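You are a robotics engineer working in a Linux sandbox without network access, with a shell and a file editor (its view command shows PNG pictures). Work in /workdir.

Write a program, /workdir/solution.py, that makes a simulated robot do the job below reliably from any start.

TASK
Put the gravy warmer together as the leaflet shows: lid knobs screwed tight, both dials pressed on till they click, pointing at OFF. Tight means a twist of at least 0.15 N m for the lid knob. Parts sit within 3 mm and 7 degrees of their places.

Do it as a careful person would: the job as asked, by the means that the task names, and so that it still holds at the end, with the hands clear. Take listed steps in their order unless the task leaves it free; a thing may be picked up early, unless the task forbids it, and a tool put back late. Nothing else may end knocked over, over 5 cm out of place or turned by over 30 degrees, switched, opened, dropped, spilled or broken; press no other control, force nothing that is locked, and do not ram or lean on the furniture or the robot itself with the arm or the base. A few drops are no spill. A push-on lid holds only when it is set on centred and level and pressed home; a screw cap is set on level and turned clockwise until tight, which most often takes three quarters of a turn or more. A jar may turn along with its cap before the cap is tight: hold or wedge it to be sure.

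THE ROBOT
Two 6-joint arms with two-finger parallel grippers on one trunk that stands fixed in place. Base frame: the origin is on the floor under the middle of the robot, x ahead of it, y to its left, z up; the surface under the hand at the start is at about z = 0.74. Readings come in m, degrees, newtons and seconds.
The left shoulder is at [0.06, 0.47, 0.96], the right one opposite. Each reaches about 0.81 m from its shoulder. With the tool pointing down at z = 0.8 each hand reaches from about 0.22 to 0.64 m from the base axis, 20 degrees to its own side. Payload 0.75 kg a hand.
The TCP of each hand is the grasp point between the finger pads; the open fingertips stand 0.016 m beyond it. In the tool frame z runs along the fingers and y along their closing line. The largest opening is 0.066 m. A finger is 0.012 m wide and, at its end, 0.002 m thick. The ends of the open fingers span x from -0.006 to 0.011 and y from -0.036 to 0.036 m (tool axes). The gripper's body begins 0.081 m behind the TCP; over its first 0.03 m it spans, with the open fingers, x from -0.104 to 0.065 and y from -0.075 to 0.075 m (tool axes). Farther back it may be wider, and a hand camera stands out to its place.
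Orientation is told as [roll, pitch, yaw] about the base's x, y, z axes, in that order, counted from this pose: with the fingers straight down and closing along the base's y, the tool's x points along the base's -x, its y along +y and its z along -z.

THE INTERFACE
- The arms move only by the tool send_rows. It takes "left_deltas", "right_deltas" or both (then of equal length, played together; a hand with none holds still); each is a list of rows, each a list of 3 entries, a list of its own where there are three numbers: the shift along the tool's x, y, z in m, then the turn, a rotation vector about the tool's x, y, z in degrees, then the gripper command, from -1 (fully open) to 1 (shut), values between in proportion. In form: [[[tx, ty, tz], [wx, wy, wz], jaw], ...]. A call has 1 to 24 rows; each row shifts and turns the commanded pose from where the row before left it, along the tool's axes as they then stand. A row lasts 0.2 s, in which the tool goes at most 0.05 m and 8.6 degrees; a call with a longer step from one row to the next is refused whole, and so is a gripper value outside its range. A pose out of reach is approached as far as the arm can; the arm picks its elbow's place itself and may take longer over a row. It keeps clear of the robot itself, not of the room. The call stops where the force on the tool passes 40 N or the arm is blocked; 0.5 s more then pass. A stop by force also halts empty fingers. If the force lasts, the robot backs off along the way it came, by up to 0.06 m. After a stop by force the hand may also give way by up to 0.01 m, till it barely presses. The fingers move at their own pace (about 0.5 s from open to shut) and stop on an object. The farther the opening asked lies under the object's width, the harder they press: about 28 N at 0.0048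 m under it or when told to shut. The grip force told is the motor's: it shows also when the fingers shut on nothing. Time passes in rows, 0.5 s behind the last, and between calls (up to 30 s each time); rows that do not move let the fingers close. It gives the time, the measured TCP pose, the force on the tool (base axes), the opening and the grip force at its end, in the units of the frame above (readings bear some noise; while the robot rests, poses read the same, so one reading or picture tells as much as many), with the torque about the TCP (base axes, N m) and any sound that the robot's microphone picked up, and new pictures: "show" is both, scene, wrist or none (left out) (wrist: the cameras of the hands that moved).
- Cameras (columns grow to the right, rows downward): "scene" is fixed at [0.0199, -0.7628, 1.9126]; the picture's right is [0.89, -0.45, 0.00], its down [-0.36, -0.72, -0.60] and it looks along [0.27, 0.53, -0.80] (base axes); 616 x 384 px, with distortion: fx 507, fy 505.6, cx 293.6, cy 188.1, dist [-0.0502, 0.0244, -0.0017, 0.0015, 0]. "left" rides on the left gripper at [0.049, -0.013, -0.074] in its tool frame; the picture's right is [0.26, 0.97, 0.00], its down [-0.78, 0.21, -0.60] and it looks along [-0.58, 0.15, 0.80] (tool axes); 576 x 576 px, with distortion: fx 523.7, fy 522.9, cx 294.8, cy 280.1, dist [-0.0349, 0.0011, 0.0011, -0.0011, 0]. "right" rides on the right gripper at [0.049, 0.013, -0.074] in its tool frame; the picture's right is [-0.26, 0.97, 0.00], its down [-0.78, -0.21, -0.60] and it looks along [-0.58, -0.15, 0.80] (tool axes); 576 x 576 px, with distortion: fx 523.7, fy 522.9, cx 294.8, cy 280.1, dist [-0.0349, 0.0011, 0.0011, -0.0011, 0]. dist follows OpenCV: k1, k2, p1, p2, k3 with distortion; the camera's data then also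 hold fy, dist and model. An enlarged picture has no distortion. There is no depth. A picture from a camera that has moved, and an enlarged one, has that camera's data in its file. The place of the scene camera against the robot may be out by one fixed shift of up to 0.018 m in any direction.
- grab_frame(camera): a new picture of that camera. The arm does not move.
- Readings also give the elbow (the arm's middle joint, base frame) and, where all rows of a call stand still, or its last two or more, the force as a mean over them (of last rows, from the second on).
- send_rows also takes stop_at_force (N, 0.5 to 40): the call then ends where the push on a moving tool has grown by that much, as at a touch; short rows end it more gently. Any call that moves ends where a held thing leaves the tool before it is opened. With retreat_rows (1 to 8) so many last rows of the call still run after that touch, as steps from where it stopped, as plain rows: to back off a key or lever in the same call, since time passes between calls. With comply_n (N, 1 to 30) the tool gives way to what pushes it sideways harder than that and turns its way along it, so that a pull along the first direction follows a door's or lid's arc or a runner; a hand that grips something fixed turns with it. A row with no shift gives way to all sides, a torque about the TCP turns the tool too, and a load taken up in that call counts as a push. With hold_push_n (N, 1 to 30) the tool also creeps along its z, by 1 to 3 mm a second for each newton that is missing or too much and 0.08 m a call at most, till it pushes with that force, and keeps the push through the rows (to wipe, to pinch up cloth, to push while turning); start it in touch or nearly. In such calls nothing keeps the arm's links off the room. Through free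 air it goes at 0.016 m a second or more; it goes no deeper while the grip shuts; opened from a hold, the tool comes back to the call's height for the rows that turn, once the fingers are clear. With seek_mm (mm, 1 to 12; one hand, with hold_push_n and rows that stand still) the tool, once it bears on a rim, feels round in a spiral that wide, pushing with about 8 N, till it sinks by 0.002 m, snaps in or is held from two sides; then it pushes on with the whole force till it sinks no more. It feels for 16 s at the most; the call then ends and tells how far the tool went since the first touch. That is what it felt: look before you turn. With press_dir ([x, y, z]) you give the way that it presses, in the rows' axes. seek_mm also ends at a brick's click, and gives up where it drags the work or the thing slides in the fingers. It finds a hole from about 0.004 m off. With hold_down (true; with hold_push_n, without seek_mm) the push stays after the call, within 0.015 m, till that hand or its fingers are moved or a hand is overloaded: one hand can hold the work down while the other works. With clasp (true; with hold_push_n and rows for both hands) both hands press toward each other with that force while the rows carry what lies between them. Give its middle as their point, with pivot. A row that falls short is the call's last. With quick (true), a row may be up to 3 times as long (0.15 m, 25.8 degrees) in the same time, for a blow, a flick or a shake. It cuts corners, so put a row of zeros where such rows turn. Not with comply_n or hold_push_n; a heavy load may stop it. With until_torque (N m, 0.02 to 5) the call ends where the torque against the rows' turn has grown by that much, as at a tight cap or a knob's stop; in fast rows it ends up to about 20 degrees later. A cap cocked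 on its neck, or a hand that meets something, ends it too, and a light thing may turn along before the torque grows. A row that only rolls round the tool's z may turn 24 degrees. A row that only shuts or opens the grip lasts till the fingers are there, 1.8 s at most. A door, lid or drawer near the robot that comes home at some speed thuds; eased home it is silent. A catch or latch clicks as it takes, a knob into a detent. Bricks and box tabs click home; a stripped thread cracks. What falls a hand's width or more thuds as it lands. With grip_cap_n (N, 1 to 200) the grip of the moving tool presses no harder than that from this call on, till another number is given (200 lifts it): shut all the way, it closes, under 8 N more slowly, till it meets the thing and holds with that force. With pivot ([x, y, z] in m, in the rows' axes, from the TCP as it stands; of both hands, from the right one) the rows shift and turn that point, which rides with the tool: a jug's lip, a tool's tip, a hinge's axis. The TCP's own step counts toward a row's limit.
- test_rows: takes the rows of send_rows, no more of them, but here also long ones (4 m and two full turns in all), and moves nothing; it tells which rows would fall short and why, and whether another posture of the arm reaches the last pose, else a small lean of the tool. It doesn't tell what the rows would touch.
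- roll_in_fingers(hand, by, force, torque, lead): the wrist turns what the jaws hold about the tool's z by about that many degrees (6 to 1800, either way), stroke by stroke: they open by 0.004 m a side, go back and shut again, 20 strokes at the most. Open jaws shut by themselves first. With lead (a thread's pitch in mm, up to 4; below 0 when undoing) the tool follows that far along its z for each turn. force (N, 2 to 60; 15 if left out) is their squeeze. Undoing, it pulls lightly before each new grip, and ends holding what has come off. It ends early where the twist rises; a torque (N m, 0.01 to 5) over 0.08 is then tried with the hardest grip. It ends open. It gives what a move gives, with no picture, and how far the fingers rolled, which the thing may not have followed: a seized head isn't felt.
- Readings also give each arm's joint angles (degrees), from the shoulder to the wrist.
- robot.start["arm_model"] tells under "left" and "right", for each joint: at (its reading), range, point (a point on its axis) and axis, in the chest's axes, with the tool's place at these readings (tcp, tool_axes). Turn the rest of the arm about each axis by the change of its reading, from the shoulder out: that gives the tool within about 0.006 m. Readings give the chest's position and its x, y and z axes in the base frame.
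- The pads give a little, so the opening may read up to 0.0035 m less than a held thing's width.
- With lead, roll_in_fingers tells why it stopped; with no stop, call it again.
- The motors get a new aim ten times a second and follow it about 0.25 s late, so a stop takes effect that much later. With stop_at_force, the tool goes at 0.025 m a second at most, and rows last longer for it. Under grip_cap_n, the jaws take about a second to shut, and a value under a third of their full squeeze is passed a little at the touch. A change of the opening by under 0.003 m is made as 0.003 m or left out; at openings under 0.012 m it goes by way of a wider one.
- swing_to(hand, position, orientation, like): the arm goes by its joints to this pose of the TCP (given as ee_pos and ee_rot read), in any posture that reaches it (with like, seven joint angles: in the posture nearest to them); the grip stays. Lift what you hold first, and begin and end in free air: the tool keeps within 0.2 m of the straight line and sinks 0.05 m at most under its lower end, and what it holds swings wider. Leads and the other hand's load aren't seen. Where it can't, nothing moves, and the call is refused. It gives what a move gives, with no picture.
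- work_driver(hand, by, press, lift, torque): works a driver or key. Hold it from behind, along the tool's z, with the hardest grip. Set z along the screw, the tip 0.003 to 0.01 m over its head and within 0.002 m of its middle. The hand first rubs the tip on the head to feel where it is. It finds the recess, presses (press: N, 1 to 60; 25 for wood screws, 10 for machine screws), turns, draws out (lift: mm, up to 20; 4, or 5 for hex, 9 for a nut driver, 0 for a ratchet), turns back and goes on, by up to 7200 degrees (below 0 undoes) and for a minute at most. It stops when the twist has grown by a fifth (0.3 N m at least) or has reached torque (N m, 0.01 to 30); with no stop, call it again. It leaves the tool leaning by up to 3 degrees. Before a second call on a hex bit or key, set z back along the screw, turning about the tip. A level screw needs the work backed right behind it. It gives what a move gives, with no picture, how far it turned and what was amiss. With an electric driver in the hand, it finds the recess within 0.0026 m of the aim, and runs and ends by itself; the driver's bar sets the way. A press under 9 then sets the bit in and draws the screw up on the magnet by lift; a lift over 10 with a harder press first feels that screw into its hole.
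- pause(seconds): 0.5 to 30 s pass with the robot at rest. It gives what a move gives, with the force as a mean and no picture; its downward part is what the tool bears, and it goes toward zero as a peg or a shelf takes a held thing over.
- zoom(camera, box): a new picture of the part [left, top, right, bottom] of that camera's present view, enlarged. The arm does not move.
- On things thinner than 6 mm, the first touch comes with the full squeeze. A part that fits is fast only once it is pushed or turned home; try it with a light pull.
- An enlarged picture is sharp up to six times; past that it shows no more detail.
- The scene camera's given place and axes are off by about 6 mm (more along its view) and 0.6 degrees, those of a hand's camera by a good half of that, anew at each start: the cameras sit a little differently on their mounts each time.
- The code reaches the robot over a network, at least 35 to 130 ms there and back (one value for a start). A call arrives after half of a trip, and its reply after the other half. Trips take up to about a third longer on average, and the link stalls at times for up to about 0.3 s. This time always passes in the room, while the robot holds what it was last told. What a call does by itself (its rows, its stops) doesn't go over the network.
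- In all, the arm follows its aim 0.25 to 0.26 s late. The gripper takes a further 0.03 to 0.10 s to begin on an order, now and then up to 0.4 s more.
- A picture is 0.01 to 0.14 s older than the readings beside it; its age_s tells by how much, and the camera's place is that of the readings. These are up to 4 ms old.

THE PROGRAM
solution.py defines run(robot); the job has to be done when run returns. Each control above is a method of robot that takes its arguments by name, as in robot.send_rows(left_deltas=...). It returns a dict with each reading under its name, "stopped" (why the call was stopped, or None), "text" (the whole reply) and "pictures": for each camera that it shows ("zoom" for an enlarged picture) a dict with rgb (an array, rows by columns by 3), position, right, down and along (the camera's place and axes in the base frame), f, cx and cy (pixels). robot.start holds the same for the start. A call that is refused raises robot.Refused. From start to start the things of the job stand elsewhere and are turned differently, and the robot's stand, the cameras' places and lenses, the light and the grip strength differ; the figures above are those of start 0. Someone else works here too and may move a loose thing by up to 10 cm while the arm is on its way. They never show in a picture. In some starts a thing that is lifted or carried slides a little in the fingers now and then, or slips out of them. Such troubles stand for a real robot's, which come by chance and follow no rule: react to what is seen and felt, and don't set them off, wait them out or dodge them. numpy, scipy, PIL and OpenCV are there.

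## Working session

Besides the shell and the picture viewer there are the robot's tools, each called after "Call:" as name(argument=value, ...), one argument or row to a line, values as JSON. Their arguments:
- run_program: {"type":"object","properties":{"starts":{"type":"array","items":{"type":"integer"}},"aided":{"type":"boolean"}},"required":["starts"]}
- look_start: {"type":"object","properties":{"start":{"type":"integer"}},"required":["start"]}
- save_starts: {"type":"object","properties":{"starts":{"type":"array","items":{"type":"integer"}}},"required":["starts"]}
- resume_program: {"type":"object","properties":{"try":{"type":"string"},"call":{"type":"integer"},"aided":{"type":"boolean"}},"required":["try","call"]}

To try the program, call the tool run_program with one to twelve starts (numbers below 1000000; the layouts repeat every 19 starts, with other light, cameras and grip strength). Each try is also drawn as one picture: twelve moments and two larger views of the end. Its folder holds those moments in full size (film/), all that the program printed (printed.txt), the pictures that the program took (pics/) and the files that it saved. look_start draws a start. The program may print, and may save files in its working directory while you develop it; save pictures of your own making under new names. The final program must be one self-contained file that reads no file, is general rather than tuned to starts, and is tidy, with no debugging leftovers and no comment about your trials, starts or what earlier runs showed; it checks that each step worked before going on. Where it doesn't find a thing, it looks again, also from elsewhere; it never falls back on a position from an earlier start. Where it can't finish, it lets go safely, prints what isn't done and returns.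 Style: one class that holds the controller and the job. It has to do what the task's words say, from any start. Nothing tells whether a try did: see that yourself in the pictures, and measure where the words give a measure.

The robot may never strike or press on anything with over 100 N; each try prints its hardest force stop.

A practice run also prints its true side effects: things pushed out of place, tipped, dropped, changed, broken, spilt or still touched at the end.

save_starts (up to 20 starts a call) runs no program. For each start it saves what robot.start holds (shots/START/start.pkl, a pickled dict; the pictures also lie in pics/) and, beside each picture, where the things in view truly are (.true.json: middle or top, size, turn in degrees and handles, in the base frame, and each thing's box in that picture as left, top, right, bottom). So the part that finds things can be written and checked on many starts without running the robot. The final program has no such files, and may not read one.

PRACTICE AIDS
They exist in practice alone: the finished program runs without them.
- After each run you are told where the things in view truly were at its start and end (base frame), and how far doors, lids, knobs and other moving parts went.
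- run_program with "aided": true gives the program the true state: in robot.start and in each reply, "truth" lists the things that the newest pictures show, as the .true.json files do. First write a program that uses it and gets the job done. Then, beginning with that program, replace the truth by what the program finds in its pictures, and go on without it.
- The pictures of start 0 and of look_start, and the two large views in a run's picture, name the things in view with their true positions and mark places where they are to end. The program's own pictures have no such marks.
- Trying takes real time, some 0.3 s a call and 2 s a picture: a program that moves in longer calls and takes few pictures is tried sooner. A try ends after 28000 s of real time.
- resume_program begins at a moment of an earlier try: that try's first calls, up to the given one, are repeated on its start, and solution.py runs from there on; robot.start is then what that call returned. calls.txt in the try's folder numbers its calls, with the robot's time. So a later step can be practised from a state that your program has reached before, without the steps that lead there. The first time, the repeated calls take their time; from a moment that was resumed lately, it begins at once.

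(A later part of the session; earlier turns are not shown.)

```bash
cd /workdir && cat src/a_geometry.py src/b_vision.py src/c_things.py
```

```text
"""Puts the gravy warmer together in the leaflet's order: dials, crocks, lids, collars, knobs.

Lengths are millimetres, angles degrees, and a pose is a 4 x 4 matrix. Everything is found with the
hand cameras by fitting edge models; the warmer's top is the landmark that calibrates both arms.
"""
from types import SimpleNamespace as Record

import cv2
import numpy as np
from scipy import ndimage
from scipy.spatial.transform import Rotation

# ---------------------------------------------------------------- geometry

UP = np.array([0.0, 0.0, 1.0])
norm = np.linalg.norm


def unit(v):
    return v / np.maximum(norm(v, axis=-1, keepdims=True), 1e-12)


def wrap(angle):
    return (angle + 180.0) % 360.0 - 180.0


def heading(v):
    return np.degrees(np.arctan2(v[1], v[0]))


def angle_between(a, b):
    return np.degrees(np.arccos(np.clip(unit(a) @ unit(b), -1, 1)))


def shift(x=0.0, y=0.0, z=0.0):
    pose = np.eye(4)
    pose[:3, 3] = x, y, z
    return pose


def turn(x=0.0, y=0.0, z=0.0):
    """The pose that turns by the rotation vector (x, y, z)."""
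    pose = np.eye(4)
    pose[:3, :3] = cv2.Rodrigues(np.radians([float(x), float(y), float(z)]))[0]
    return pose


def twist(v):
    """The pose of a six-vector: rotation vector, then shift."""
    return placed(turn(*v[:3]), v[3:])


def untwist(pose):
    return np.r_[np.degrees(Rotation.from_matrix(pose[:3, :3]).as_rotvec()), pose[:3, 3]]


def placed(pose, point):
    """The same orientation at another point."""
    pose = pose.copy()
    pose[:3, 3] = point
    return pose


def inverse(pose):
    out = np.eye(4)
    out[:3, :3] = pose[:3, :3].T
    out[:3, 3] = -pose[:3, 3] @ pose[:3, :3]
    return out


def apply(pose, points):
    return np.asarray(points) @ pose[:3, :3].T + pose[:3, 3]


def blend(a, b, share):
    """The pose part way along the straight line from a to b."""
    return a @ twist(untwist(inverse(a) @ b) * share)


def aligned(pose, axis):
    """The pose, tipped about its origin the shortest way until its z lies along the axis."""
    hinge = np.cross(pose[:3, 2], axis)
    hinge = unit(hinge) if norm(hinge) > 1e-9 else pose[:3, 0]
    return placed(turn(*hinge * angle_between(pose[:3, 2], axis)) @ pose, pose[:3, 3])


def jacobian(function, at, step=1e-2):
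    base = function(at)
    return np.array([(function(at + d) - base) / step for d in np.eye(len(at)) * step]).T


# ---------------------------------------------------------------- arm and hand

UPPER_ARM, FOREARM, HAND = (59.6, 0.0, 300.0), 300.0, 199.7
JOINT_LOW = np.array([-120.0, -60.0, 22.0, -150.0, 14.0, -168.0])
JOINT_HIGH = np.array([120.0, 67.0, 150.0, 150.0, 120.0, 168.0])
JOINT_STIFFNESS = np.array([2.8, 4.3, 6.3, 1.0, 2.4, 1.0])      # N m per degree
OPENING = 66.0
FINGERS_DOWN = np.diag([-1.0, 1.0, -1.0, 1.0])

# One finger in the tool frame, y counted outward from its gripping face.
FINGER_OUTLINE = np.array([[14.6, 19.7, -23.2], [7.06, 1.7, 16.1], [7.06, 0, 16.1], [-2.9, 0, 16.1], [-30.5, 7.6, -60]])
FINGER_SOLIDS = (
    np.array([[7.06, 0, 16.1], [7.06, 1.7, 16.1], [-2.9, 0, 16.1], [-2.9, 1.7, 16.1], [17.9, 5.6, -40],
              [17.9, 27.4, -40], [-30.5, 7.6, -60], [-30.5, 30, -60], [18, 7.6, -60], [18, 30, -60]]),
    np.array([[x, y, z] for y in (6.0, 25.0) for x, z in ((18, -38), (26, -46), (29, -53), (28, -61), (12, -61))]))


def links(arm, q):
    """The frames at the six joints and the tool's pose."""
    waist = shift(*arm.shoulder) @ turn(z=q[0])
    shoulder = waist @ turn(y=q[1])
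    elbow = shoulder @ shift(*UPPER_ARM) @ turn(y=q[2])
    forearm = elbow @ shift(z=FOREARM) @ turn(z=q[3])
    wrist = forearm @ turn(y=q[4])
    flange = wrist @ turn(z=q[5])
    return waist, shoulder, elbow, forearm, wrist, flange, flange @ shift(z=HAND)


def forward(arm, q):
    return links(arm, q)[-1]


def joints_for(arm, pose):
    """The joint angles that give a tool pose, elbow up and wrist bent down; None beyond the arm's length."""
    wrist = apply(pose, [0, 0, -HAND]) - arm.shoulder
    reach, upper = norm(wrist), norm(UPPER_ARM)
    if not 100 < reach < upper + FOREARM:
        return None
    crank = np.arctan2(UPPER_ARM[0], UPPER_ARM[2])
    rise = np.arccos((reach ** 2 + upper ** 2 - FOREARM ** 2) / (2 * reach * upper))
    bend = np.arccos((reach ** 2 - upper ** 2 - FOREARM ** 2) / (2 * upper * FOREARM))
    q = np.degrees([np.arctan2(wrist[1], wrist[0]), np.arctan2(norm(wrist[:2]), wrist[2]) - rise - crank, bend + crank])
    m = (turn(z=q[0]) @ turn(y=q[1] + q[2]))[:3, :3].T @ pose[:3, :3]
    return np.r_[q, np.degrees([np.arctan2(m[1, 2], m[0, 2]), np.arccos(np.clip(m[2, 2], -1, 1)),
                                np.arctan2(m[2, 1], -m[2, 0])])]


def motion_per_joint(arm, q, point):
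    """Columns: how the tool turns and a point on it shifts for one degree of each joint."""
    frames = links(arm, q)[:6]
    axes = np.array([f[:3, k] for f, k in zip(frames, (2, 1, 1, 2, 1, 2))])
    levers = point - np.array([f[:3, 3] for f in frames])
    return np.r_[axes.T, np.radians(np.cross(axes, levers)).T]


def friction_band(q):
    """How far each joint's command leads its reading: the middle of the band in which it sticks, and half its width."""
    upper, fore = np.sin(np.radians([q[1] + 11.2, q[1] + q[2]]))
    load = 6.8 * upper + 4.2 * fore + 0.8 * np.sin(np.radians(q[1] + q[2] + q[4] * np.cos(np.radians(q[3]))))
    half = np.array([0.1, 0.35 + 0.12 * load, 0.55, 0.15, 0.2, 0.15])
    return np.array([0.0, -half[1], -0.33, 0.0, -0.12, 0.0]), half


def hand_pose(azimuth, lean, point=(0, 0, 0)):
    """The tool with a level closing line, its fingers leaning from straight down toward the azimuth."""
    return shift(*point) @ turn(z=azimuth) @ turn(y=-lean) @ FINGERS_DOWN


def finger_points(points, side, width):
    return (points + [0, width / 2, 0]) * [1, side, 1]


# ---------------------------------------------------------------- pictures and edge models
# An edge model is an array with one row for each sample: a point, then the edge's direction there.

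FRAME = 576
DIRECTIONS = 12


def polyline(corners, spacing):
    rows = []
    for a, b in zip(np.asarray(corners[:-1], float), np.asarray(corners[1:], float)):
        count = max(1, round(norm(b - a) / spacing))
        shares = (np.arange(count)[:, None] + 0.5) / count
        rows.append(np.c_[a + shares * (b - a), np.tile(unit(b - a), (count, 1))])
    return np.vstack(rows)


def circle(radius, z, count):
    a = (np.arange(count) + 0.5) * 2 * np.pi / count
    return np.c_[radius * np.cos(a), radius * np.sin(a), np.full(count, z), -np.sin(a), np.cos(a), np.zeros(count)]


def moved(pose, edges):
    return np.c_[apply(pose, edges[:, :3]), edges[:, 3:] @ pose[:3, :3].T]


def to_pixels(view, local):
    return local[..., :2] / np.maximum(local[..., 2:], 3.0) * view.focal + view.centre


def project(view, points):
    return to_pixels(view, apply(inverse(view.pose), points))


def on_plane(view, pixels, point, normal=UP):
    """Where the rays through pixels meet a plane."""
    rays = np.insert((np.asarray(pixels, float) - view.centre) / view.focal, 2, 1.0, axis=-1) @ view.pose[:3, :3].T
    eye = view.pose[:3, 3]
    return eye + rays * ((point - eye) @ normal / (rays @ normal))[..., None]


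def sample(image, pixels):
    pixels = np.asarray(pixels, np.float32)
    grid = pixels if pixels.ndim == 3 else pixels[None]
    values = cv2.remap(image, grid, None, cv2.INTER_LINEAR)
    return values if pixels.ndim == 3 else values[0]


def hull_mask(view, points):
    mask = np.zeros(view.rgb.shape[:2], np.uint8)
    cv2.fillConvexPoly(mask, cv2.convexHull(np.clip(project(view, points), -2e4, 2e4).round().astype(np.int32)), 1)
    return mask


def prepare_edges(view):
    """Adds the colour gradients and, for each edge direction, the distance to the nearest such edge."""
    smooth = cv2.GaussianBlur(np.sqrt(view.rgb.astype(np.float32) + 4), (0, 0), 1.1)
    dx, dy = cv2.Sobel(smooth, -1, 1, 0) / 8, cv2.Sobel(smooth, -1, 0, 1) / 8
    xx, yy, xy = (dx * dx).sum(2), (dy * dy).sum(2), (dx * dy).sum(2)
    strength = np.sqrt(np.hypot(xx - yy, 2 * xy))
    normal = np.arctan2(2 * xy, xx - yy) / 2
    view.gradient = np.dstack([xx - yy, 2 * xy]) * view.clear[..., None]
    view.faint = max(0.045, 3.0 * np.percentile(strength[::3, ::3], 35))
    grid = np.dstack(np.meshgrid(*map(np.arange, strength.shape[::-1])))
    step = np.dstack([np.cos(normal), np.sin(normal)])
    ridge = (strength >= sample(strength, grid + step)) & (strength >= sample(strength, grid - step))
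    flank = np.minimum(sample(strength, grid + 3 * step), sample(strength, grid - 3 * step))
    ridge &= (strength - flank > view.faint) & (view.clear > 0)
    count, labels, stats, _ = cv2.connectedComponentsWithStats(ridge.astype(np.uint8))
    ridge &= stats[labels, cv2.CC_STAT_AREA] >= 7
    bins = normal * DIRECTIONS / np.pi
    view.ridge = ridge
    view.distance = np.array([cv2.distanceTransform(
        (~(ridge & (abs((bins - k + DIRECTIONS / 2) % DIRECTIONS - DIRECTIONS / 2) < 1.3))).astype(np.uint8),
        cv2.DIST_L2, 3).clip(0, 999) for k in range(DIRECTIONS)])
    return view


def seen_edges(view, pose, edges):
    """Of a posed edge model: the samples in clear view, their pixels, normals and pixel shifts per twist."""
    local = inverse(view.pose) @ pose
    points = apply(local, edges[:, :3])
    pixels = to_pixels(view, points)
    along = unit(to_pixels(view, points + 0.01 * edges[:, 3:] @ local[:3, :3].T) - pixels)
    moves = np.concatenate([np.radians(np.cross(np.eye(3)[:, None], edges[None, :, :3])),
                            np.repeat(np.eye(3)[:, None], len(edges), axis=1)]) @ local[:3, :3].T
    slopes = (to_pixels(view, points + 0.01 * moves) - pixels) * 100
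    clear = (sample(view.clear, pixels) > 0) & (points[:, 2] > 10)
    return Record(pixels=pixels, normals=along[:, ::-1] * [-1, 1], slopes=slopes, clear=clear)


def search_pose(view, model, pose, spread, rng, tries=2500):
    """Coarse to fine random search for the pose at which a model lies on the picture's edges.

    model(eye) gives the edges seen from a point of its own frame; spread is the covariance of the twist.
    """
    edges = model(apply(inverse(pose), view.pose[:3, 3]))
    seen = seen_edges(view, pose, edges)
    if seen.clear.sum() < 12:
        return pose
    across = np.einsum('kni,ni->nk', seen.slopes, seen.normals)[seen.clear]
    effect, prior = across.T @ across / len(across), np.linalg.inv(spread)
    extent = np.sqrt(np.trace(effect @ spread))
    near = np.flatnonzero((abs(seen.pixels - FRAME / 2) < FRAME / 2 + extent).all(1))
    near = near[::max(1, round(len(near) / 140))]
    points = edges[near, :3].astype(np.float32)
    bins = np.round(np.arctan2(*seen.normals[near].T[::-1]) * DIRECTIONS / np.pi).astype(int) % DIRECTIONS
    local = (inverse(view.pose) @ pose).astype(np.float32)
    best, step, blur = np.zeros((1, 6)), spread * 1.5, max(2.0, 0.55 * extent)
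    while True:
        noise = rng.standard_normal((tries, 6)) @ np.linalg.cholesky(step).T
        twists = np.r_[best, best[rng.integers(len(best), size=tries)] + noise]
        turns = local[:3, :3] @ Rotation.from_rotvec(np.radians(twists[:, :3])).as_matrix().astype(np.float32)
        cloud = points @ turns.transpose(0, 2, 1) + apply(local, twists[:, None, 3:].astype(np.float32))
        u, v = np.clip(to_pixels(view, cloud) + 0.5, 0, FRAME - 1).astype(np.int32).transpose(2, 0, 1)
        close = np.where(view.clear[v, u] > 0, np.maximum(0, 1 - view.distance[bins, v, u] / (1.6 * blur)), 0.25)
        score = close.sum(1) / max(12, seen.clear[near].sum()) - 0.004 * np.einsum('ni,ij,nj->n', twists, prior, twists)
        best = twists[np.argsort(-score)[:24]]
        if blur < 1.3:
            return pose @ twist(best[0])
        step, blur, tries = np.linalg.inv(prior + effect * 9 / blur ** 2), blur * 0.66, 700


def edge_offsets(view, seen, reach):
    """For each sample, the offset along its normal to the nearest edge of its direction (nan where there is none)."""
    steps = np.arange(-reach - 1, reach + 1.1, 0.5)
    gradient = sample(view.gradient, seen.pixels[:, None] + steps[:, None] * seen.normals[:, None])
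    nx, ny = seen.normals.T[..., None]
    strength = np.sqrt(np.maximum(0, gradient[..., 0] * (nx * nx - ny * ny) + gradient[..., 1] * 2 * nx * ny))
    square = strength ** 2 > 0.7 * norm(gradient, axis=2)
    strength = ndimage.gaussian_filter1d(strength, 0.8, axis=1)
    before, here, after = strength[:, :-2], strength[:, 1:-1], strength[:, 2:]
    peak = (here > before) & (here >= after) & (here > view.faint * 1.2) & square[:, 1:-1] & seen.clear[:, None]
    offsets = steps[1:-1] + 0.25 * (after - before) / np.maximum(2 * here - before - after, 1e-9)
    pick = np.where(peak, abs(offsets) - 0.3 * np.log(here + 1e-9), np.inf).argmin(1)
    rows = np.arange(len(pick))
    return np.where(peak[rows, pick], offsets[rows, pick], np.nan), here[rows, pick] / view.faint


def refine_pose(views, model, pose, expected, spread):
    """Least squares on the edges of some views, with a prior. The match is the share of samples that lie on an edge."""
    prior = np.linalg.inv(spread)
    for reach in (3.0, 3.0, 2.0, 2.0, 1.5):
        weight, pull, hits, count = prior.copy(), prior @ untwist(inverse(pose) @ expected), 0, 0
        for view in views:
            seen = seen_edges(view, pose, model(apply(inverse(pose), view.pose[:3, 3])))
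            offsets, strength = edge_offsets(view, seen, reach)
            found = ~np.isnan(offsets)
            across, offsets = np.einsum('kni,ni->nk', seen.slopes, seen.normals)[found], offsets[found]
            trust = np.minimum(1, strength[found] / 4) / (1 + (2.5 * offsets / reach) ** 2) ** 2
            trust *= 160 / max(40, trust.sum())
            weight += across.T @ (across * trust[:, None])
            pull += across.T @ (trust * offsets)
            hits, count = hits + (abs(offsets) < 1.0).sum(), count + seen.clear.sum()
        pose = pose @ twist(np.linalg.solve(weight, pull))
    return Record(pose=pose, spread=np.linalg.inv(weight), match=hits / max(count, 30), hits=hits)


def fit_pose(view, model, expected, spread, rng, rounds=1):
    fits = [refine_pose([view], model, search_pose(view, model, expected, spread, rng), expected, spread)
            for _ in range(rounds)]
    return max(fits, key=lambda fit: fit.hits)


def variances(*deviations):
    return np.diag(np.square(np.array(deviations, float)))


def overhead(view, image, z, low, high, cell):
    """An image of the view, redrawn as the level plane z seen from above; also the cells' places."""
    places = np.dstack(np.meshgrid(np.arange(low[0], high[0], cell), np.arange(low[1], high[1], cell), [z]))
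    return sample(image, project(view, places)), places


def lathe(*profile):
    """A body of revolution about z from its (radius, height) outline, given from the bottom's middle outward."""
    profile = np.array(profile, float)
    radius, height = profile.max(0)
    solid = np.zeros((int(height * 5) + 3, int(radius * 5) + 3), np.uint8)
    cv2.fillPoly(solid, [np.round(profile * 5 + [0, 1]).astype(np.int32)], 1)
    return Record(profile=profile, radius=radius, height=height, solid=cv2.erode(solid, np.ones((3, 3))),
                  normals=unit(np.diff(profile, axis=0))[:, ::-1] * [1, -1])


def within(shape, points):
    rows = np.clip(np.round(points[..., 2] * 5 + 1), 0, len(shape.solid) - 1).astype(int)
    columns = np.minimum(np.round(np.hypot(points[..., 0], points[..., 1]) * 5), shape.solid.shape[1] - 1).astype(int)
    return shape.solid[rows, columns] > 0


def screened(shape, points, eye):
    """Which points the body hides from the eye."""
    steps = np.linspace(0.06, 1, 70)[:, None] ** 2 * np.hypot(2 * shape.radius, shape.height)
    return within(shape, points[:, None] + steps * unit(eye - points)[:, None]).any(1)


def outline(shape, eye):
    """The edge model of a body of revolution: its creases and contours as the eye sees them."""
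    rows, spacing = [], shape.radius / 12
    for k, ((r, z), (r_next, z_next), (out, up)) in enumerate(zip(shape.profile, shape.profile[1:], shape.normals)):
        if r > 0:
            ring = circle(r, z, int(max(20, 2 * np.pi * r / spacing)))
            facing = shape.normals[[k - 1, k]] @ [ring[:, :2] @ eye[:2] / r - r, np.full(len(ring), eye[2] - z)]
            rows.append(ring[(facing[0] * facing[1] < 0) | (shape.normals[k - 1] @ shape.normals[k] < 0.88)])
        cosine = (r + up * (z - eye[2]) / out) / (norm(eye[:2]) + 1e-9) if out > 0.05 else 2
        if abs(cosine) < 1:
            line = polyline([[r, 0, z], [r_next, 0, z_next]], min(spacing, 0.4 * r + 0.1))
            rows += [moved(turn(z=heading(eye) + side * np.degrees(np.arccos(cosine))), line) for side in (1, -1)]
    edges = np.vstack(rows)
    return edges[~screened(shape, edges[:, :3], eye)]


# ---------------------------------------------------------------- the things of the job

TABLE, BOARD, DECK = 740.0, 752.0, 822.0        # heights of the table, a board and the warmer's top
WARMER_HALF = np.array([150.0, 97.5])
PLATE_HALF = np.array([34.85, 24.85])
WELLS = [np.array([x, 22.9, 0.0]) for x in (-75.0, 75.0)]       # red, cream; OFF lies toward +y of a shaft
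SHAFTS = [np.array([x, -71.0, 0.0]) for x in (-75.0, 75.0)]
PLATES = [np.array([x, -69.0, 0.0]) for x in (-75.0, 75.0)]
CORNERS = np.array([[-1, -1, 0], [1, -1, 0], [1, 1, 0], [-1, 1, 0], [-1, -1, 0]])
PLATE_EDGES = np.vstack([polyline(plate + CORNERS * np.r_[PLATE_HALF, 0], 2.0) for plate in PLATES])
WELL_EDGES = [moved(shift(*well), circle(56.4, 0, 70)) for well in WELLS]


def dark_plates(view):
    """Poses at which the plane of the warmer's top shows a dark rectangle of a dial plate's size, best first."""
    cell, found = 2.0, []
    image = np.dstack([np.log(view.rgb.mean(2) + 10), view.clear]).astype(np.float32)
    flat, places = overhead(view, image, DECK, (180, -280), (780, 320), cell)
    size, (a, b) = flat.shape[1::-1], np.round(PLATE_HALF / cell).astype(int)
    for yaw in range(0, 180, 6):
        warp = cv2.getRotationMatrix2D((size[0] / 2, size[1] / 2), yaw, 1)
        grey, clear = cv2.warpAffine(flat, warp, size).transpose(2, 0, 1)
        sides = []
        for axis, half, box in ((1, a, (3, 2 * b - 5)), (0, b, (2 * a - 5, 3))):
            strip = cv2.blur(grey, box)
            sides += [np.roll(strip, s * (half + 3), axis) - np.roll(strip, s * (half - 3), axis) for s in (1, -1)]
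        score = np.min(sides, axis=0) * (cv2.blur(clear, (2 * a, 2 * b)) > 0.95)
        _, value, _, at = cv2.minMaxLoc(score)
        column, row = cv2.invertAffineTransform(warp) @ np.r_[at, 1]
        found.append((value, shift(*places[0, 0] + [column * cell, row * cell, 0]) @ turn(z=yaw)))
    return [pose for value, pose in sorted(found, key=lambda item: -item[0])[:3] if value > 0.08]


SHAPES = {
    'dial': lathe((0, 13), (3.2, 13), (3.2, 1), (4.2, 0), (16, 0), (15, 16), (13.5, 17.5), (0, 17.5)),
    'collar': lathe((3.5, 1), (4.6, 0), (14, 0), (14, 8), (12, 10), (3.5, 10), (3.5, 1)),
    'knob': lathe((0, 9), (3.2, 9), (3.2, 1), (4.2, 0), (11, 0), (11, 8), (17, 12), (17, 22), (14, 25), (0, 26)),
    'lid': lathe((0, 10), (50, 2), (50, 0), (54, 0), (54, 5.5), (50, 6.3), (49, 5), (9, 13), (9, 23), (3, 23), (3, 40),
                 (2, 41), (0, 41)),
    'crock': lathe((0, 0), (52, 0), (53, 65), (61, 65), (61, 76), (60, 77), (57, 77), (55.5, 69), (49.5, 69), (48, 8),
                   (45, 5), (0, 5)),
    'stud': lathe((0, 0), (14, 0), (14, 8), (12, 10), (3.4, 10), (3, 10), (3, 17), (2, 18), (0, 18)),
    'shaft': lathe((0, 0), (3, 0), (3, 10), (2, 11), (0, 11)),
}


def cage(shape, pose, margin=0.0):
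    """Points whose hull holds the body."""
    rings = [circle(r + margin, z + np.sign(z - shape.height / 2) * margin, 16) for r, z in shape.profile]
    return apply(pose, np.vstack(rings)[:, :3])


def redness(rgb):
    red, green, blue = np.moveaxis(rgb.astype(np.float32) + 6, -1, 0)
    return np.log(red / green) - 0.6 * np.maximum(0, np.log(green / blue))


def pointer_turn(view, pose):
    """The angle from a dial's y axis to its red pointer, or None if it does not show in full."""
    angles, radii = np.arange(-180, 180, 0.5), np.arange(5, 12.1, 0.5)
    rays = np.c_[-np.sin(np.radians(angles)), np.cos(np.radians(angles)), 0 * angles]
    pixels = project(view, apply(pose, rays[:, None] * radii[:, None] + [0, 0, 17.85]))
    red, clear = redness(sample(view.rgb, pixels)), sample(view.clear, pixels) > 0
    red = (red - np.median(red)) * clear
    profile = ndimage.gaussian_filter1d(red.mean(1), 8, mode='wrap')
    off = wrap(angles - angles[profile.argmax()])[:, None]
    aside = np.radians(abs(off)) * radii
    bar = (red > 0.5 * profile.max()) & (aside < 4)
    width = np.radians(bar.sum(0) / 2) * radii
    whole = (width > 2.3) & (width < 5.5) & (clear | (aside > 3)).all(0)
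    if profile.max() < 0.25 or whole.sum() < 5:
        return None
    return angles[profile.argmax()] + np.median((bar * off).sum(0)[whole] / bar.sum(0)[whole])
```

```bash
cd /workdir && cat src/d_motion.py
```

```text
# ---------------------------------------------------------------- controller and job

class WarmerAssembly:
    """Drives both arms and assembles the warmer."""

    def __init__(self, robot):
        self.robot = robot
        self.rng = np.random.default_rng(0)
        self.arms = [self.new_arm('left', 1, 0), self.new_arm('right', -1, 12)]
        # Estimated together: for each arm six joint offsets and the camera's seat, then the warmer's place and yaw.
        self.state = np.r_[np.zeros(24), 0, 0, DECK, 0]
        self.doubt = variances(*[0.8, 0.6, 0.8, 2, 1.5, 2.5, 0.3, 0.3, 0.3, 3, 3, 3.5] * 2, 1, 1, 0.3, 1)
        self.parts = []
        self.read(robot.start)

    def new_arm(self, name, side, index):
        start = self.robot.start
        model, picture = start['arm_model'][name], start['pictures'][name]
        arm = Record(name=name, side=side, offsets=slice(index, index + 6), seat=slice(index + 6, index + 12),
                     shoulder=np.round((np.array(model['point'][1]) + start['chest position']) * 1000),
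                     signs=np.array([-side, 1, 1, -side, 1, -side]), jaw=-1.0, command=None, bias=np.zeros(6),
                     lens=Record(focal=picture['f'], centre=np.array([picture['cx'], picture['cy']])), held=None)
        camera = shift(*picture['position'] * 1000)
        camera[:3, :3] = np.c_[picture['right'], picture['down'], picture['along']]
        arm.mount = twist(untwist(inverse(forward(arm, np.delete(model['at'], 2) * arm.signs)) @ camera))
        return arm

    # ------------------------------------------------------------ readings and true poses

    def read(self, reply):
        self.reply = reply
        for arm in self.arms:
            q = np.delete(reply[arm.name + '_joint angles'], 2) * arm.signs
            point = forward(arm, q)[:3, 3]
            slopes = motion_per_joint(arm, q, point)[3:]
            miss = np.array(reply[arm.name + '_ee_pos']) * 1000 - point
            arm.q = q + slopes.T @ np.linalg.solve(slopes @ slopes.T + 8 * np.eye(3), miss)
            arm.width = reply[arm.name + '_width'] * 1000
            arm.force = np.array(reply[arm.name + '_wrist_force'])
        return reply

    def tool(self, arm):
        return forward(arm, arm.q + self.state[arm.offsets])

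    def camera_mount(self, arm, state=None):
        return arm.mount @ twist((self.state if state is None else state)[arm.seat])

    def warmer(self, state=None):
        x, y, z, yaw = (self.state if state is None else state)[24:]
        return shift(x, y, z) @ turn(z=yaw)

    def solve(self, arm, pose):
        """The joint readings at which the tool truly has this pose, or None."""
        q = joints_for(arm, pose)
        if q is not None:
            q = q - self.state[arm.offsets]
            if (q > JOINT_LOW).all() and (q < JOINT_HIGH).all():
                return q
        return None

    # ------------------------------------------------------------ motion

    def swing(self, arm, q):
        """Sets the arm's command outright, so that the rows after it start from a known one."""
        pose = forward(arm, q)
        angles = Rotation.from_matrix((pose @ FINGERS_DOWN)[:3, :3]).as_euler('xyz', degrees=True)
        self.read(self.robot.swing_to(hand=arm.name, position=(pose[:3, 3] / 1000).tolist(),
                                      orientation=angles.tolist()))
        arm.command = q

    def send(self, arm, commands, **options):
        """Plays joint commands as rows; False if the robot cut them short."""
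        rows, pose = [], forward(arm, arm.command)
        for q in commands:
            whole = untwist(inverse(pose) @ forward(arm, q))
            count = int(max(norm(whole[:3]) / 8.0, norm(whole[3:]) / 46.0)) + 1
            for between in np.linspace(arm.command, q, count + 1)[1:]:
                step = untwist(inverse(pose) @ forward(arm, between))
                rows.append([(step[3:] / 1000).tolist(), step[:3].tolist(), arm.jaw])
                pose = forward(arm, between)
            arm.command = q
        for first in range(0, len(rows), 24):
            reply = self.read(self.robot.send_rows(**{arm.name + '_deltas': rows[first:first + 24]}, **options))
            if reply['stopped'] or 'out of reach' in reply['text']:
                print('CUT', reply['stopped'], [l for l in reply['text'].split('\n') if 'reach' in l])
                return False
        return True

    def follow(self, arm, path):
        """Leads the joints along a path of readings in free air, each command ahead by that joint's friction."""
        commands, sense = [], np.zeros(6)
        for before, q in zip([arm.q] + list(path), path):
            middle, half = friction_band(q)
            sense = np.where(abs(q - before) > 0.01, np.sign(q - before), sense)
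            if not commands:
                commands.append(before + middle + arm.bias + 0.8 * sense * half)
            commands.append(q + middle + arm.bias + sense * half)
        start = arm.q
        done = self.send(arm, commands)
        steady = (sense * (arm.q - start) > 1.0) & (abs(path[-1] - path[len(path) // 2]) > 0.3)
        arm.bias += np.where(steady, [0.2, 0.5, 0.4, 0.2, 0.3, 0.2], 0) * np.clip(path[-1] - arm.q, -1.5, 1.5)
        return done

    @staticmethod
    def eased(count):
        shares = np.linspace(0, 1, max(2, int(np.ceil(count * 1.5))) + 1)[1:]
        return shares ** 2 * (3 - 2 * shares)

    def glide(self, arm, pose, pace=15.0):
        """Moves the tool along a straight line; pace is the longest step of a row."""
        start = self.tool(arm)
        whole = untwist(inverse(start) @ pose)
        path = [joints_for(arm, blend(start, pose, share))
                for share in self.eased(max(norm(whole[3:]), 5 * norm(whole[:3])) / pace)]
        return self.follow(arm, [q - self.state[arm.offsets] for q in path])

    def sweep(self, arm, goal):
        """Moves all joints evenly to the given readings."""
        poses = [forward(arm, q) for q in np.linspace(arm.q, goal, 7)]
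        steps = np.array([untwist(inverse(a) @ b) for a, b in zip(poses, poses[1:])])
        count = max(norm(steps[:, :3], axis=1).sum() / 7.5, norm(steps[:, 3:], axis=1).sum() / 42)
        return self.follow(arm, [arm.q + (goal - arm.q) * share for share in self.eased(count)])

    def settle(self, arm, pose, point=(0, 0, 0), within=(1.0, 1.5), tries=6):
        """Nudges single joints until a point of the tool is near enough its place: (sideways, in height)."""
        goal, boost, last = apply(pose, point), np.zeros(6), np.zeros(6)
        weights = np.r_[np.full(3, 0.5), 1 / within[0], 1 / within[0], 1 / within[1]]
        for attempt in range(tries + 1):
            tool = self.tool(arm)
            miss = np.r_[untwist(pose @ inverse(tool))[:3], goal - apply(tool, point)]
            if norm(miss[3:5]) < within[0] and abs(miss[5]) < within[1] and norm(miss[:3]) < 2.0:
                return True
            if attempt == tries:
                return False
            slopes = motion_per_joint(arm, arm.q + self.state[arm.offsets], goal) * weights[:, None]
            choices = []
            for free in ([0, 4], [0], [4], [1], [0, 1], [1, 4], [0, 1, 4], [0, 3, 4, 5], [0, 1, 3, 4, 5], range(6)):
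                step, part = np.zeros(6), slopes[:, free]
                step[free] = np.linalg.solve(part.T @ part + 0.05 * np.eye(len(free)), part.T @ (miss * weights))
                choices.append((norm(slopes @ step - miss * weights) ** 2 + (step != 0) @ [.1, .2, .6, .1, .1, .05], step))
            step = min(choices, key=lambda choice: choice[0])[1]
            sense, before = np.sign(step), arm.q
            boost = np.where(sense == last, boost, 0)
            middle, half = friction_band(arm.q)
            self.send(arm, [arm.q + step + middle + arm.bias + sense * (0.9 * half + boost)])
            boost = np.where(sense * (arm.q - before) < 0.4 * abs(step), boost + [.05, .12, .12, .12, .1, .12], boost / 2)
            last = sense

    def set_jaws(self, arm, width):
        arm.jaw = float(np.clip(1 - 2 * width / OPENING, -1, 1))
        self.send(arm, [arm.command] * 2)

    # ------------------------------------------------------------ looking

    def look(self, arm, around=None):
        """A picture of the arm's camera, enlarged about some points if they are given."""
        tool = self.tool(arm)
        view = Record(arm=arm, q=arm.q, tool=tool, pose=tool @ self.camera_mount(arm), **vars(arm.lens))
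        box = np.array([0, 0, FRAME, FRAME])
        if around is not None:
            pixels = project(view, around)
            half = np.clip(np.ptp(pixels, axis=0).max() / 2, 56, FRAME / 2)
            middle = np.clip((pixels.min(0) + pixels.max(0)) / 2, half, FRAME - half)
            box = np.r_[middle - half, middle + half]
        picture = self.robot.zoom(camera=arm.name, box=[int(round(b)) for b in box])['pictures']['zoom']
        view.rgb = np.ascontiguousarray(picture['rgb'])
        view.focal, view.centre = np.float32(picture['f']), np.float32([picture['cx'], picture['cy']])
        view.width = arm.width
        hidden = sum(hull_mask(view, apply(tool, finger_points(solid, side, arm.width)))
                     for solid in FINGER_SOLIDS for side in (1, -1))
        view.clear = cv2.erode((hidden == 0).astype(np.uint8), np.ones((11, 11)), borderValue=0)
        return prepare_edges(view)

    def viewpoint(self, arm, point, orientation, distance, pixel=(294, 190)):
        """The tool pose of this orientation at which a point shows at a pixel, that far from the camera."""
        ray = unit(np.r_[(pixel - arm.lens.centre) / arm.lens.focal, 1])
        return placed(orientation, point) @ shift(*-apply(self.camera_mount(arm), ray * distance))

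    def learn(self, predict, slack, view, model, least, rounds=1):
        """Fits a model whose pose in the camera follows from the state, and corrects the state by what is found.

        slack is the covariance of what the state cannot explain. Returns the fit, or None if it is poor.
        """
        expected = predict(self.state)
        slopes = jacobian(lambda state: untwist(inverse(expected) @ predict(state)), self.state)
        spread = slopes @ self.doubt @ slopes.T + slack
        fit = fit_pose(view, model, view.pose @ expected, spread, self.rng, rounds)
        if fit.match < least or fit.hits < 40:
            return None
        gain = self.doubt @ slopes.T @ np.linalg.inv(spread)
        fit.change = untwist(inverse(view.pose @ expected) @ fit.pose)
        self.state = self.state + gain @ fit.change
        self.doubt = self.doubt - gain @ (spread - fit.spread) @ gain.T
        return fit

    def calibrate_camera(self, arm, views):
        """Finds how the camera sits on the hand from the open fingers, which stand still in all its pictures."""
        view = Record(**vars(views[0]))
        view.rgb, view.clear = np.mean([v.rgb for v in views], axis=0), np.pad(np.ones((FRAME - 8,) * 2, np.uint8), 4)
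        edges = np.vstack([polyline(finger_points(FINGER_OUTLINE, side, view.width), 1.0) for side in (1, -1)])
        return self.learn(lambda state: inverse(self.camera_mount(arm, state)), variances(*[0.05] * 3, *[0.1] * 3),
                          prepare_edges(view), lambda eye: edges, 0.6, rounds=2)

    def warmer_edges(self, eye):
        return np.vstack([PLATE_EDGES] + WELL_EDGES)

    def sight_warmer(self, view, rounds=1):
        """Corrects the calibration, and the view's own place, by the warmer's top."""
        arm = view.arm

        def predict(state):
            return inverse(forward(arm, view.q + state[arm.offsets]) @ self.camera_mount(arm, state)) @ self.warmer(state)

        in_camera = predict(self.state)
        wobble = jacobian(lambda v: untwist(inverse(in_camera) @ twist(v) @ in_camera), np.zeros(6))
        slack = wobble @ variances(0.15, 0.15, 0.2, 0.5, 0.5, 0.5) @ wobble.T
        fit = self.learn(predict, slack, view, self.warmer_edges, 0.5, rounds)
        if fit:
            view.pose = self.warmer() @ inverse(fit.pose) @ view.pose
            view.tool = view.pose @ inverse(self.camera_mount(arm))
        return fit

    def find_warmer(self, view):
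        fits = []
        for guess in dark_plates(view):
            for plate in PLATES:
                for yaw in (0, 180):
                    fit = fit_pose(view, lambda eye: moved(shift(*-plate), self.warmer_edges(eye + plate)),
                                   guess @ turn(z=yaw), variances(2.5, 2.5, 4, 8, 8, 10), self.rng)
                    fits.append((fit.hits * fit.match, fit.pose @ shift(*-plate)))
            if max(fit[0] for fit in fits) > 130:
                pose = max(fits, key=lambda fit: fit[0])[1]
                middle = on_plane(view, project(view, pose[:3, 3]), UP * DECK)
                self.state[24:] = np.r_[middle, heading(pose[:3, 0])]
                self.doubt[24:, 24:] += variances(15, 15, 0, 4)
                return self.sight_warmer(view, rounds=3)
        return None
```

```bash
cd /workdir && cat dev/ycal.py dev/y6.py dev/dbg.py dev/off.py dev/build.sh dev/show.py
```

```text
SURVEY = ((6, 240, -20, 1100), (-2, 400, -10, 1100), (-26, 440, 0, 1140), (-30, 280, -10, 1140), (-50, 200, -20, 1100), (-48, 400, 5, 1120))
def park(j, arm):
    j.sweep(arm, j.solve(arm, hand_pose(0, 0, [330, 470 * arm.side, 1050])))
def prepare(j, quick=False):
    for arm in j.arms:
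        j.swing(arm, j.solve(arm, hand_pose(0, 0, [330, 470 * arm.side, 1050])))
    found = False
    for arm in j.arms:
        views = []
        j.tag = 'survey'
        for az, r, lean, z in SURVEY[::5] if quick else SURVEY:
            a = arm.side * az
            j.sweep(arm, j.solve(arm, hand_pose(a, lean, arm.shoulder * [1, 1, 0] + apply(turn(z=a), [r, 0, z]))))
            views.append(j.look(arm))
        f = j.calibrate_camera(arm, views)
        j.tag = 'warmer'
        v = j.look(arm)
        g = j.sight_warmer(v, rounds=3) if found else j.find_warmer(v)
        found = True
        out = [f and f.match, g and g.match]
        P = apply(j.warmer(), [0, -35, 0]); az = heading(P - arm.shoulder)
        for da, lean, d in ((45, 20, 330), (-45, 20, 330), (0, 25, 270), (20, 35, 220), (-20, 30, 220)):
            q = j.solve(arm, j.viewpoint(arm, P, hand_pose(az + da, lean), d))
            if q is None: continue
            j.sweep(arm, q)
            f = j.sight_warmer(j.look(arm))
            out.append(f and f.match)
        print(np.array(out, float))
        park(j, arm)
    print('warmer', j.state[24:], 'offset', apply(inverse(j.warmer()), np.array(j.true('gravy', 0)['centre']) * 1000))
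def truepose(j, name, near):
    ts = [t for t in j.robot.start['truth'] if t['name'].endswith(name)]
    t = min(ts, key=lambda t: norm(np.array(t['centre']) * 1000 - near))
    return shift(t['centre'][0] * 1000, t['centre'][1] * 1000, t['foot_top_z'][0] * 1000) @ turn(z=t['yaw'])

def masked(view, *clouds):
    view = Record(**vars(view))
    for c in clouds: view.clear = view.clear * (1 - hull_mask(view, c))
    return view
def fitpart(j, v, name, pose, S):
    f = fit_pose(v, lambda eye: outline(SHAPES[name], eye), pose, S, j.rng, 2)
    if name == 'dial':
        a = pointer_turn(v, f.pose)
        if a is not None: f.pose = f.pose @ turn(z=a)
    j.views[-1].setdefault('fits', []).append((name, inverse(v.pose) @ f.pose, f.match))
    return f
def seepart(j, L, name, pose):
    shape = SHAPES[name]; P = pose[:3, 3]; j.tag = name
    for lean in (0, 10, 20):
        q = j.solve(L, j.viewpoint(L, P + [0, 0, shape.height / 2], hand_pose(heading(P - L.shoulder), lean), 170 + 2 * shape.radius))
        if q is not None: break
    j.sweep(L, q)
    if P[2] < 760:
        j.robot.grab_frame(camera=L.name); C = np.array(min([t for t in j.robot.truth if t['name'].endswith(name)], key=lambda t: norm(np.array(t['centre']) * 1000 - P))['centre']) * 1000
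        if norm(C[:2] - P[:2]) > 5: return seepart(j, L, name, placed(pose, np.r_[C[:2], P[2]]))
    f = fitpart(j, j.look(L, cage(shape, pose, 15)), name, pose, variances(1, 1, .01, 6, 6, 2))
    print(name, '%.2f' % f.match, f.pose[:3, 3], 'yaw %.1f' % heading(f.pose[:3, 0]))
    return aligned(f.pose, UP)
def held(j, L, name):
    pose = j.tool(L) @ L.held; j.tag = name + ' held'
    f = fitpart(j, j.look(L, cage(SHAPES[name], pose, 6)), name, pose, variances(*[8 if name == 'crock' else 2] * 2, .01, *[8 if name == 'crock' else 2] * 3))
    print('  held %.2f' % f.match, untwist(inverse(pose) @ f.pose), L.width)
    L.held = inverse(j.tool(L)) @ f.pose
def grab(j, L, name, pose, G, w):
    j.set_jaws(L, w)
    j.sweep(L, j.solve(L, shift(z=60) @ G)); j.glide(L, G, 8); j.settle(L, G)
    j.set_jaws(L, 0); j.read(j.robot.pause(seconds=.5))
    L.held = inverse(j.tool(L)) @ pose
    j.glide(L, shift(z=10) @ G, 10); held(j, L, name)
def tr(j, L, name, near):
    j.robot.grab_frame(camera=L.name); t = j.true(name, near)
    return t and (t['centre'], t['yaw'], t['tilt'], t['foot_top_z'], {k: v for k, v in t.items() if k not in ('name', 'centre', 'size', 'yaw', 'tilt', 'foot_top_z')})
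def loaded(j, L, pose, force, torque=0):
    q = joints_for(L, pose); P = (pose @ L.held)[:3, 3]
    tau = np.r_[0, 0, torque, 0, 0, -force * 57.3e-3] @ motion_per_joint(L, q, P)
    q = q - j.state[L.offsets]; middle, half = friction_band(q)
    return q + middle + L.bias + tau / JOINT_STIFFNESS + half * np.tanh(tau / JOINT_STIFFNESS)
def status(j, L, goal, tag=''):
    print('   ', tag, untwist(inverse(goal) @ j.tool(L) @ L.held), 'F', L.force, 'T', j.reply[L.name + '_torque'], 'w %.1f' % L.width)
    j.events.append(dict(tag=tag, arm=L.name, q=L.q, cmd=L.command, F=L.force, T=j.reply[L.name + '_torque']))
def hover(j, L, name, pose, goal, h, w, z, lean, y=0):
    az = heading(pose[:3, 3] - L.shoulder)
    for da in (0, -20, 20, -40, 40):
        G = hand_pose(az + da, lean, pose[:3, 3] + [0, 0, h]) @ shift(-2.1, y, -12)
        if j.solve(L, G) is not None: break
    grab(j, L, name, pose, G, w)
    j.glide(L, shift(z=130) @ G)
    if name == 'crock': held(j, L, name)
    T = aligned(j.tool(L) @ L.held, UP)
    goal = placed(turn(z=heading(goal[:3, 3] - L.shoulder) - az - da) @ T, goal[:3, 3])
    j.sweep(L, j.solve(L, shift(z=z + 30) @ goal @ inverse(L.held)))
    j.glide(L, shift(z=z) @ goal @ inverse(L.held))
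    held(j, L, name)
    return goal
def arc(j, L, P, most=70):
    az = heading(P - L.shoulder); best = []
    for lean in range(0, 56, 5):
        a = 0
        while a < most and all(j.solve(L, hand_pose(az + s * (a + 5), lean, P + [0, 0, z]) @ shift(-2.1, 0, -12)) is not None for s in (1, -1) for z in (0, 15)): a += 5
        best.append((a, -lean))
    a, lean = max(best)
    return az, a, -lean
def around(j, L, P, lean, a0, a1, step=4):
    return [hand_pose(a0 + (a1 - a0) * s, lean, P) @ shift(-2.1, 0, -12) for s in j.eased(abs(a1 - a0) / step)]
def free(j, L, poses):
    return j.follow(L, [joints_for(L, p) - j.state[L.offsets] for p in poses])
def leave(j, L, w):
    j.set_jaws(L, w); j.glide(L, shift(z=30) @ j.tool(L) @ shift(z=-30)); j.set_jaws(L, 66)
def do_dial(j, L, k, lean):
    pose = seepart(j, L, 'dial', truepose(j, 'dial', L.shoulder))
    goal = hover(j, L, 'dial', pose, j.warmer() @ shift(*SHAFTS[k]), 12, 50, 35, lean)
    W = j.warmer() @ shift(*SHAFTS[k]); j.tag = 'shaft'
    v = masked(j.look(L, apply(W, CORNERS * 45)), cage(SHAPES['dial'], j.tool(L) @ L.held, 1))
    f = fit_pose(v, lambda eye: moved(shift(*-SHAFTS[k]), j.warmer_edges(eye)), W, variances(.3, .3, .3, 1.5, 1.5, 1.5), j.rng)
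    goal = placed(goal, f.pose[:3, 3]); H = lambda z: shift(z=z) @ goal @ inverse(L.held)
    j.glide(L, H(16), 5); j.settle(L, H(15), L.held[:3, 3], (.7, 1.5)); j.glide(L, H(3), 3); status(j, L, goal, 'z3')
    j.set_jaws(L, 45); print(tr(j, L, 'dial', goal[:3, 3]))
    P = goal[:3, 3] + [0, 0, 15]; az, a, lean = arc(j, L, P); print('arc', a, lean)
    need = wrap(j.state[27] - heading(goal[:3, 0])); n = int(abs(need) / (2 * a)) + 1; now = az
    j.glide(L, hand_pose(az, lean, P) @ shift(-2.1, 0, -12))
    for i in range(n):
        path = around(j, L, P, lean, now, az - need / n / 2); free(j, L, path); j.settle(L, path[-1]); j.set_jaws(L, 0)
        now = az + need / n / 2; path = around(j, L, P, lean, az - need / n / 2, now); free(j, L, path)
        print('  stroke', round(need / n), untwist(inverse(path[-1]) @ j.tool(L)), L.force); j.set_jaws(L, 45); print(tr(j, L, 'dial', goal[:3, 3]))
    leave(j, L, 45); j.set_jaws(L, 8)
    top = shift(*goal[:3, 3] + [0, 0, 21]); L.held = shift(6, 0, 16.1) @ inverse(hand_pose(az, lean)); H = lambda z: shift(z=z) @ top @ inverse(L.held)
    j.glide(L, H(20)); j.glide(L, H(4), 5); j.settle(L, H(4)); j.glide(L, H(-1), 3); status(j, L, top, 'touch')
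    if j.state[24] > 550:
        for F in (10, 20, 28):
            j.read(j.robot.send_rows(**{L.name + '_deltas': [[[0, 0, 0], [0, 0, 0], L.jaw]] * 12}, hold_push_n=F, press_dir=(-j.tool(L)[2, :3]).tolist())); status(j, L, top, 'hp%d' % F)
        print(j.reply['text'][:900]); j.swing(L, j.solve(L, H(30)))
    else:
        for F in (5, 10, 15, 20, 25, 30):
            j.send(L, np.linspace(L.command, loaded(j, L, H(-1), F), 4)[1:]); status(j, L, top, 'F%d' % F)
        j.glide(L, H(30))
    j.set_jaws(L, 66); print(tr(j, L, 'dial', goal[:3, 3])); j.glide(L, H(80) @ shift(z=-50))
def do_stack(j, L, k, lean, names):
    well = j.warmer() @ shift(*WELLS[k])
    for name, h, w, z, y, base in (('crock', 56, 40, 66, 54, -52), ('lid', 19, 40, 25, 0, 16), ('collar', 7.5, 45, 35, 0, 38), ('knob', 19, 55, 20, 0, 54)):
        if name not in names: continue
        pose = seepart(j, L, name, truepose(j, name, L.shoulder))
        goal = hover(j, L, name, pose, well @ shift(z=base), h, w, z, lean, y)
        if name in ('collar', 'knob'):
            j.tag = 'stud'
            under = 'lid' if name == 'collar' else 'stud'
            v = masked(j.look(L, cage(SHAPES[under], lid, 6)), cage(SHAPES[name], j.tool(L) @ L.held, 1))
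            f = fitpart(j, v, under, lid, variances(.5, .5, .01, 2, 2, 1.5)); print('  stud %.2f' % f.match, untwist(inverse(lid) @ f.pose))
            goal = placed(goal, apply(f.pose, [0, 0, 23 if name == 'collar' else 16]))
        H = lambda z: shift(z=z) @ goal @ inverse(L.held)
        z -= 6 if name == 'crock' else 13
        j.glide(L, H(z + 1), 5); j.settle(L, H(z), L.held[:3, 3], (.7, 1.5)); status(j, L, goal, 'hover'); print(tr(j, L, name if name != 'knob' else 'lid knob', goal[:3, 3]))
        for s in (.6, .3, 0):
            j.glide(L, H(z * s), 4); status(j, L, goal, 'z%d' % (z * s))
        if name == 'knob': return goal
        leave(j, L, w)
        lid = seepart(j, L, name, goal); print('  rel', apply(inverse(well), lid[:3, 3]), tr(j, L, name, goal[:3, 3] + [0, 0, SHAPES[name].height / 2]))
def run(robot):
    j = Dev(robot); t0 = time.time()
    try:
        def at(arm, az, r, lean, z):
            a = arm.side * az
            j.sweep(arm, j.solve(arm, hand_pose(a, lean, arm.shoulder * [1, 1, 0] + apply(turn(z=a), [r, 0, z]))))
        for arm in j.arms:
            j.swing(arm, arm.q + friction_band(arm.q)[0]); park(j, arm)
        found = False
        for arm in j.arms:
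            views = []; j.tag = 'first'
            for p in ((-30, 400, 5, 1120), (-60, 380, 0, 1120), (-46, 380, 3, 1130)):
                at(arm, *p); views.append(j.look(arm))
            f = j.calibrate_camera(arm, views); j.tag = 'warmer'
            v = j.look(arm); g = j.sight_warmer(v, rounds=3) if found else j.find_warmer(v); found = True
            out = [f and f.match, g and g.match]
            P = apply(j.warmer(), [0, -35, 0]); az = heading(P - arm.shoulder)
            for da, lean, d in ((45, 20, 330), (20, 35, 220), (0, 0, 270), (-20, 30, 220), (-45, 20, 330)):
                q = j.solve(arm, j.viewpoint(arm, P, hand_pose(az + da, lean), d))
                if q is None: continue
                j.sweep(arm, q); f = j.sight_warmer(j.look(arm)); out.append(f and f.match)
            print(np.array(out, float))
            for p in SURVEY[4::-1]:
                at(arm, *p); j.tag = 'survey'; v = j.look(arm)
                for t in j.robot.truth:
                    name = [n for n in ('dial', 'collar', 'knob', 'lid', 'crock') if t['name'].endswith(n)]
                    C = np.array(t['centre']) * 1000
                    if name and sample(v.clear, project(v, C[None]))[0]:
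                        j.tag = 'zoom ' + name[0]; j.look(arm, C + CORNERS * (SHAPES[name[0]].radius + 22)); j.views[-1]['true'] = t
            park(j, arm)
        print('warmer', j.state[24:], 'offset', np.array(j.true('gravy', 0)['centre']) * 1000 - j.state[24:27] if j.true('gravy', 0) else '')
    finally:
        j.save()


import pickle, time
np.set_printoptions(precision=2, suppress=True, linewidth=200)
import builtins
_log = []
def print(*a, **k):
    if __name__ == 'sol': return builtins.print(*a, **k)
    with open('log.txt', 'a') as f: builtins.print(*a, file=f, **k)
class Spy:
    def __init__(s, robot):
        s.r = robot; s.start = robot.start; s.Refused = robot.Refused; s.n = 0; s.truth = robot.start.get('truth'); s.log = []
        s.known = {}
        s.keep(robot.start)
    def keep(s, r):
        if r.get('truth'): s.truth = r['truth']
    def __getattr__(s, name):
        def call(**kw):
            r = getattr(s.r, name)(**kw); s.n += 1; s.keep(r)
            s.log.append(dict(n=s.n, call=name, **{k: v for k, v in r.items() if k not in ('pictures', 'text')}))
            if 'pictures' in r and 'zoom' in r['pictures']: s.log[-1]['cam'] = {k: v for k, v in r['pictures']['zoom'].items() if k != 'rgb'}
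            for k in r:
                if 'sound' in k or 'heard' in k: print('   #%d' % s.n, k, r[k])
            return r
        return call
class Dev(WarmerAssembly):
    def __init__(s, robot):
        s.views = []; s.events = []
        super().__init__(Spy(robot))
    def look(s, arm, *a, **k):
        v = super().look(arm, *a, **k); v.n = s.robot.n
        s.views.append(dict(n=v.n, arm=arm.name, q=v.q, pose=v.pose, tool=v.tool, focal=v.focal, centre=v.centre, width=v.width, state=s.state.copy(), cmd=arm.command, tag=getattr(s, 'tag', '')))
        return v
    def sight_warmer(s, view, *a, **k):
        fit = super().sight_warmer(view, *a, **k)
        for d in s.views:
            if d['n'] == view.n and fit: d.update(fixed=view.pose, warmer=s.warmer(), spread=fit.spread, hits=fit.hits, match=fit.match, change=fit.change)
        return fit
    def true(s, name, near):
        c = [t for t in s.robot.truth if name in t['name']]
        return min(c, key=lambda t: norm(np.array(t['centre']) * 1000 - near)) if c else None
    def save(s):
        pickle.dump(dict(views=s.views, log=s.robot.log, events=s.events, state=s.state, doubt=s.doubt, arms=s.arms, truth0=s.robot.start.get('truth')), open('log.pkl', 'wb'))
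def resumed(robot, path):
    L = pickle.load(open(path, 'rb')); s = Dev.__new__(Dev)
    s.views = []; s.events = []; s.robot = Spy(robot); s.rng = np.random.default_rng(0); s.parts = []
    s.arms, s.state, s.doubt = L['arms'], L['state'], L['doubt']; s.read(robot.start)
    return s
import sys,glob,json,pickle
sys.path.insert(0,'/workdir/dev')
from sol import *
class Fake:
    Refused=Exception
    def __init__(s,k=0): s.start=pickle.load(open('/workdir/shots/%d/start.pkl'%k,'rb'))
def job(k=0): return WarmerAssembly(Fake(k))
def load(run):
    d=glob.glob('/workdir/runs/'+run)[0]
    L=pickle.load(open(d+'/log.pkl','rb'))
    fs=sorted(glob.glob(d+'/pics/*zoom.png'),key=lambda f:int(f.split('/')[-1].split('_')[0]))
    for v,f in zip(L['views'],fs): v['file']=f
    return L
def view_of(L,d,edges=True):
    v=Record(**d); v.arm=[a for a in L['arms'] if a.name==d['arm']][0]
    v.rgb=cv2.imread(d['file'])[...,::-1].copy()
    hidden=sum(hull_mask(v,apply(v.tool,finger_points(s,side,v.width))) for s in FINGER_SOLIDS for side in (1,-1))
    v.clear=cv2.erode((hidden==0).astype(np.uint8),np.ones((11,11)),borderValue=0)
    return prepare_edges(v) if edges else v
def draw(v,pose,model,im=None,col=(0,255,0)):
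    im=v.rgb[...,::-1].copy() if im is None else im
    for p in project(v,apply(pose,model(apply(inverse(pose),v.pose[:3,3]))[:,:3])):
        if abs(p).max()<3000: cv2.circle(im,tuple(int(round(c*16)) for c in p),12,col,-1,cv2.LINE_AA,4)
    return im
def sheet(ims,cols,size=None,out='/workdir/v/a.png'):
    ims=[cv2.resize(i,(size,size),interpolation=cv2.INTER_AREA) if size else i for i in ims]
    while len(ims)%cols: ims.append(ims[0]*0)
    cv2.imwrite(out,np.vstack([np.hstack(ims[i:i+cols]) for i in range(0,len(ims),cols)]))
def label(im,s,y=22,sc=.7):
    cv2.putText(im,s,(4,y),0,sc,(0,0,0),4,cv2.LINE_AA); cv2.putText(im,s,(4,y),0,sc,(0,255,255),1,cv2.LINE_AA); return im
#!/bin/bash
cd /workdir
if [ -z "$1" ]; then cat src/[a-y]_*.py src/z_run.py > solution.py; else cat src/[a-y]_*.py dev/dbg.py "$@" > solution.py; fi
cat src/[a-y]_*.py dev/dbg.py > dev/sol.py
python3 -m py_compile solution.py && date
from off import *
def show(run,pick,cols=5,size=380):
    L=load(run); ims=[]
    for d in L['views']:
        if pick(d):
            v=view_of(L,d,False); im=v.rgb[...,::-1].copy()
            im[cv2.morphologyEx(v.clear,cv2.MORPH_GRADIENT,np.ones((2,2)))>0]=(255,0,255)
            for name,pose,m in d.get('fits',[]): draw(v,v.pose@pose,lambda e:outline(SHAPES[name],e),im)
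            ims.append(label(im[::-1,::-1].copy(),'%d %s %s'%(d['n'],d['tag'],' '.join('%.2f'%f[2] for f in d.get('fits',[])))))
    return ims
if __name__=='__main__':
    ims=[]
    for r in sys.argv[4:]: ims+=show(r,lambda d:eval(sys.argv[1],dict(n=d['n'],tag=d['tag'],d=d)))
    sheet(ims,int(sys.argv[2]),int(sys.argv[3]))
```

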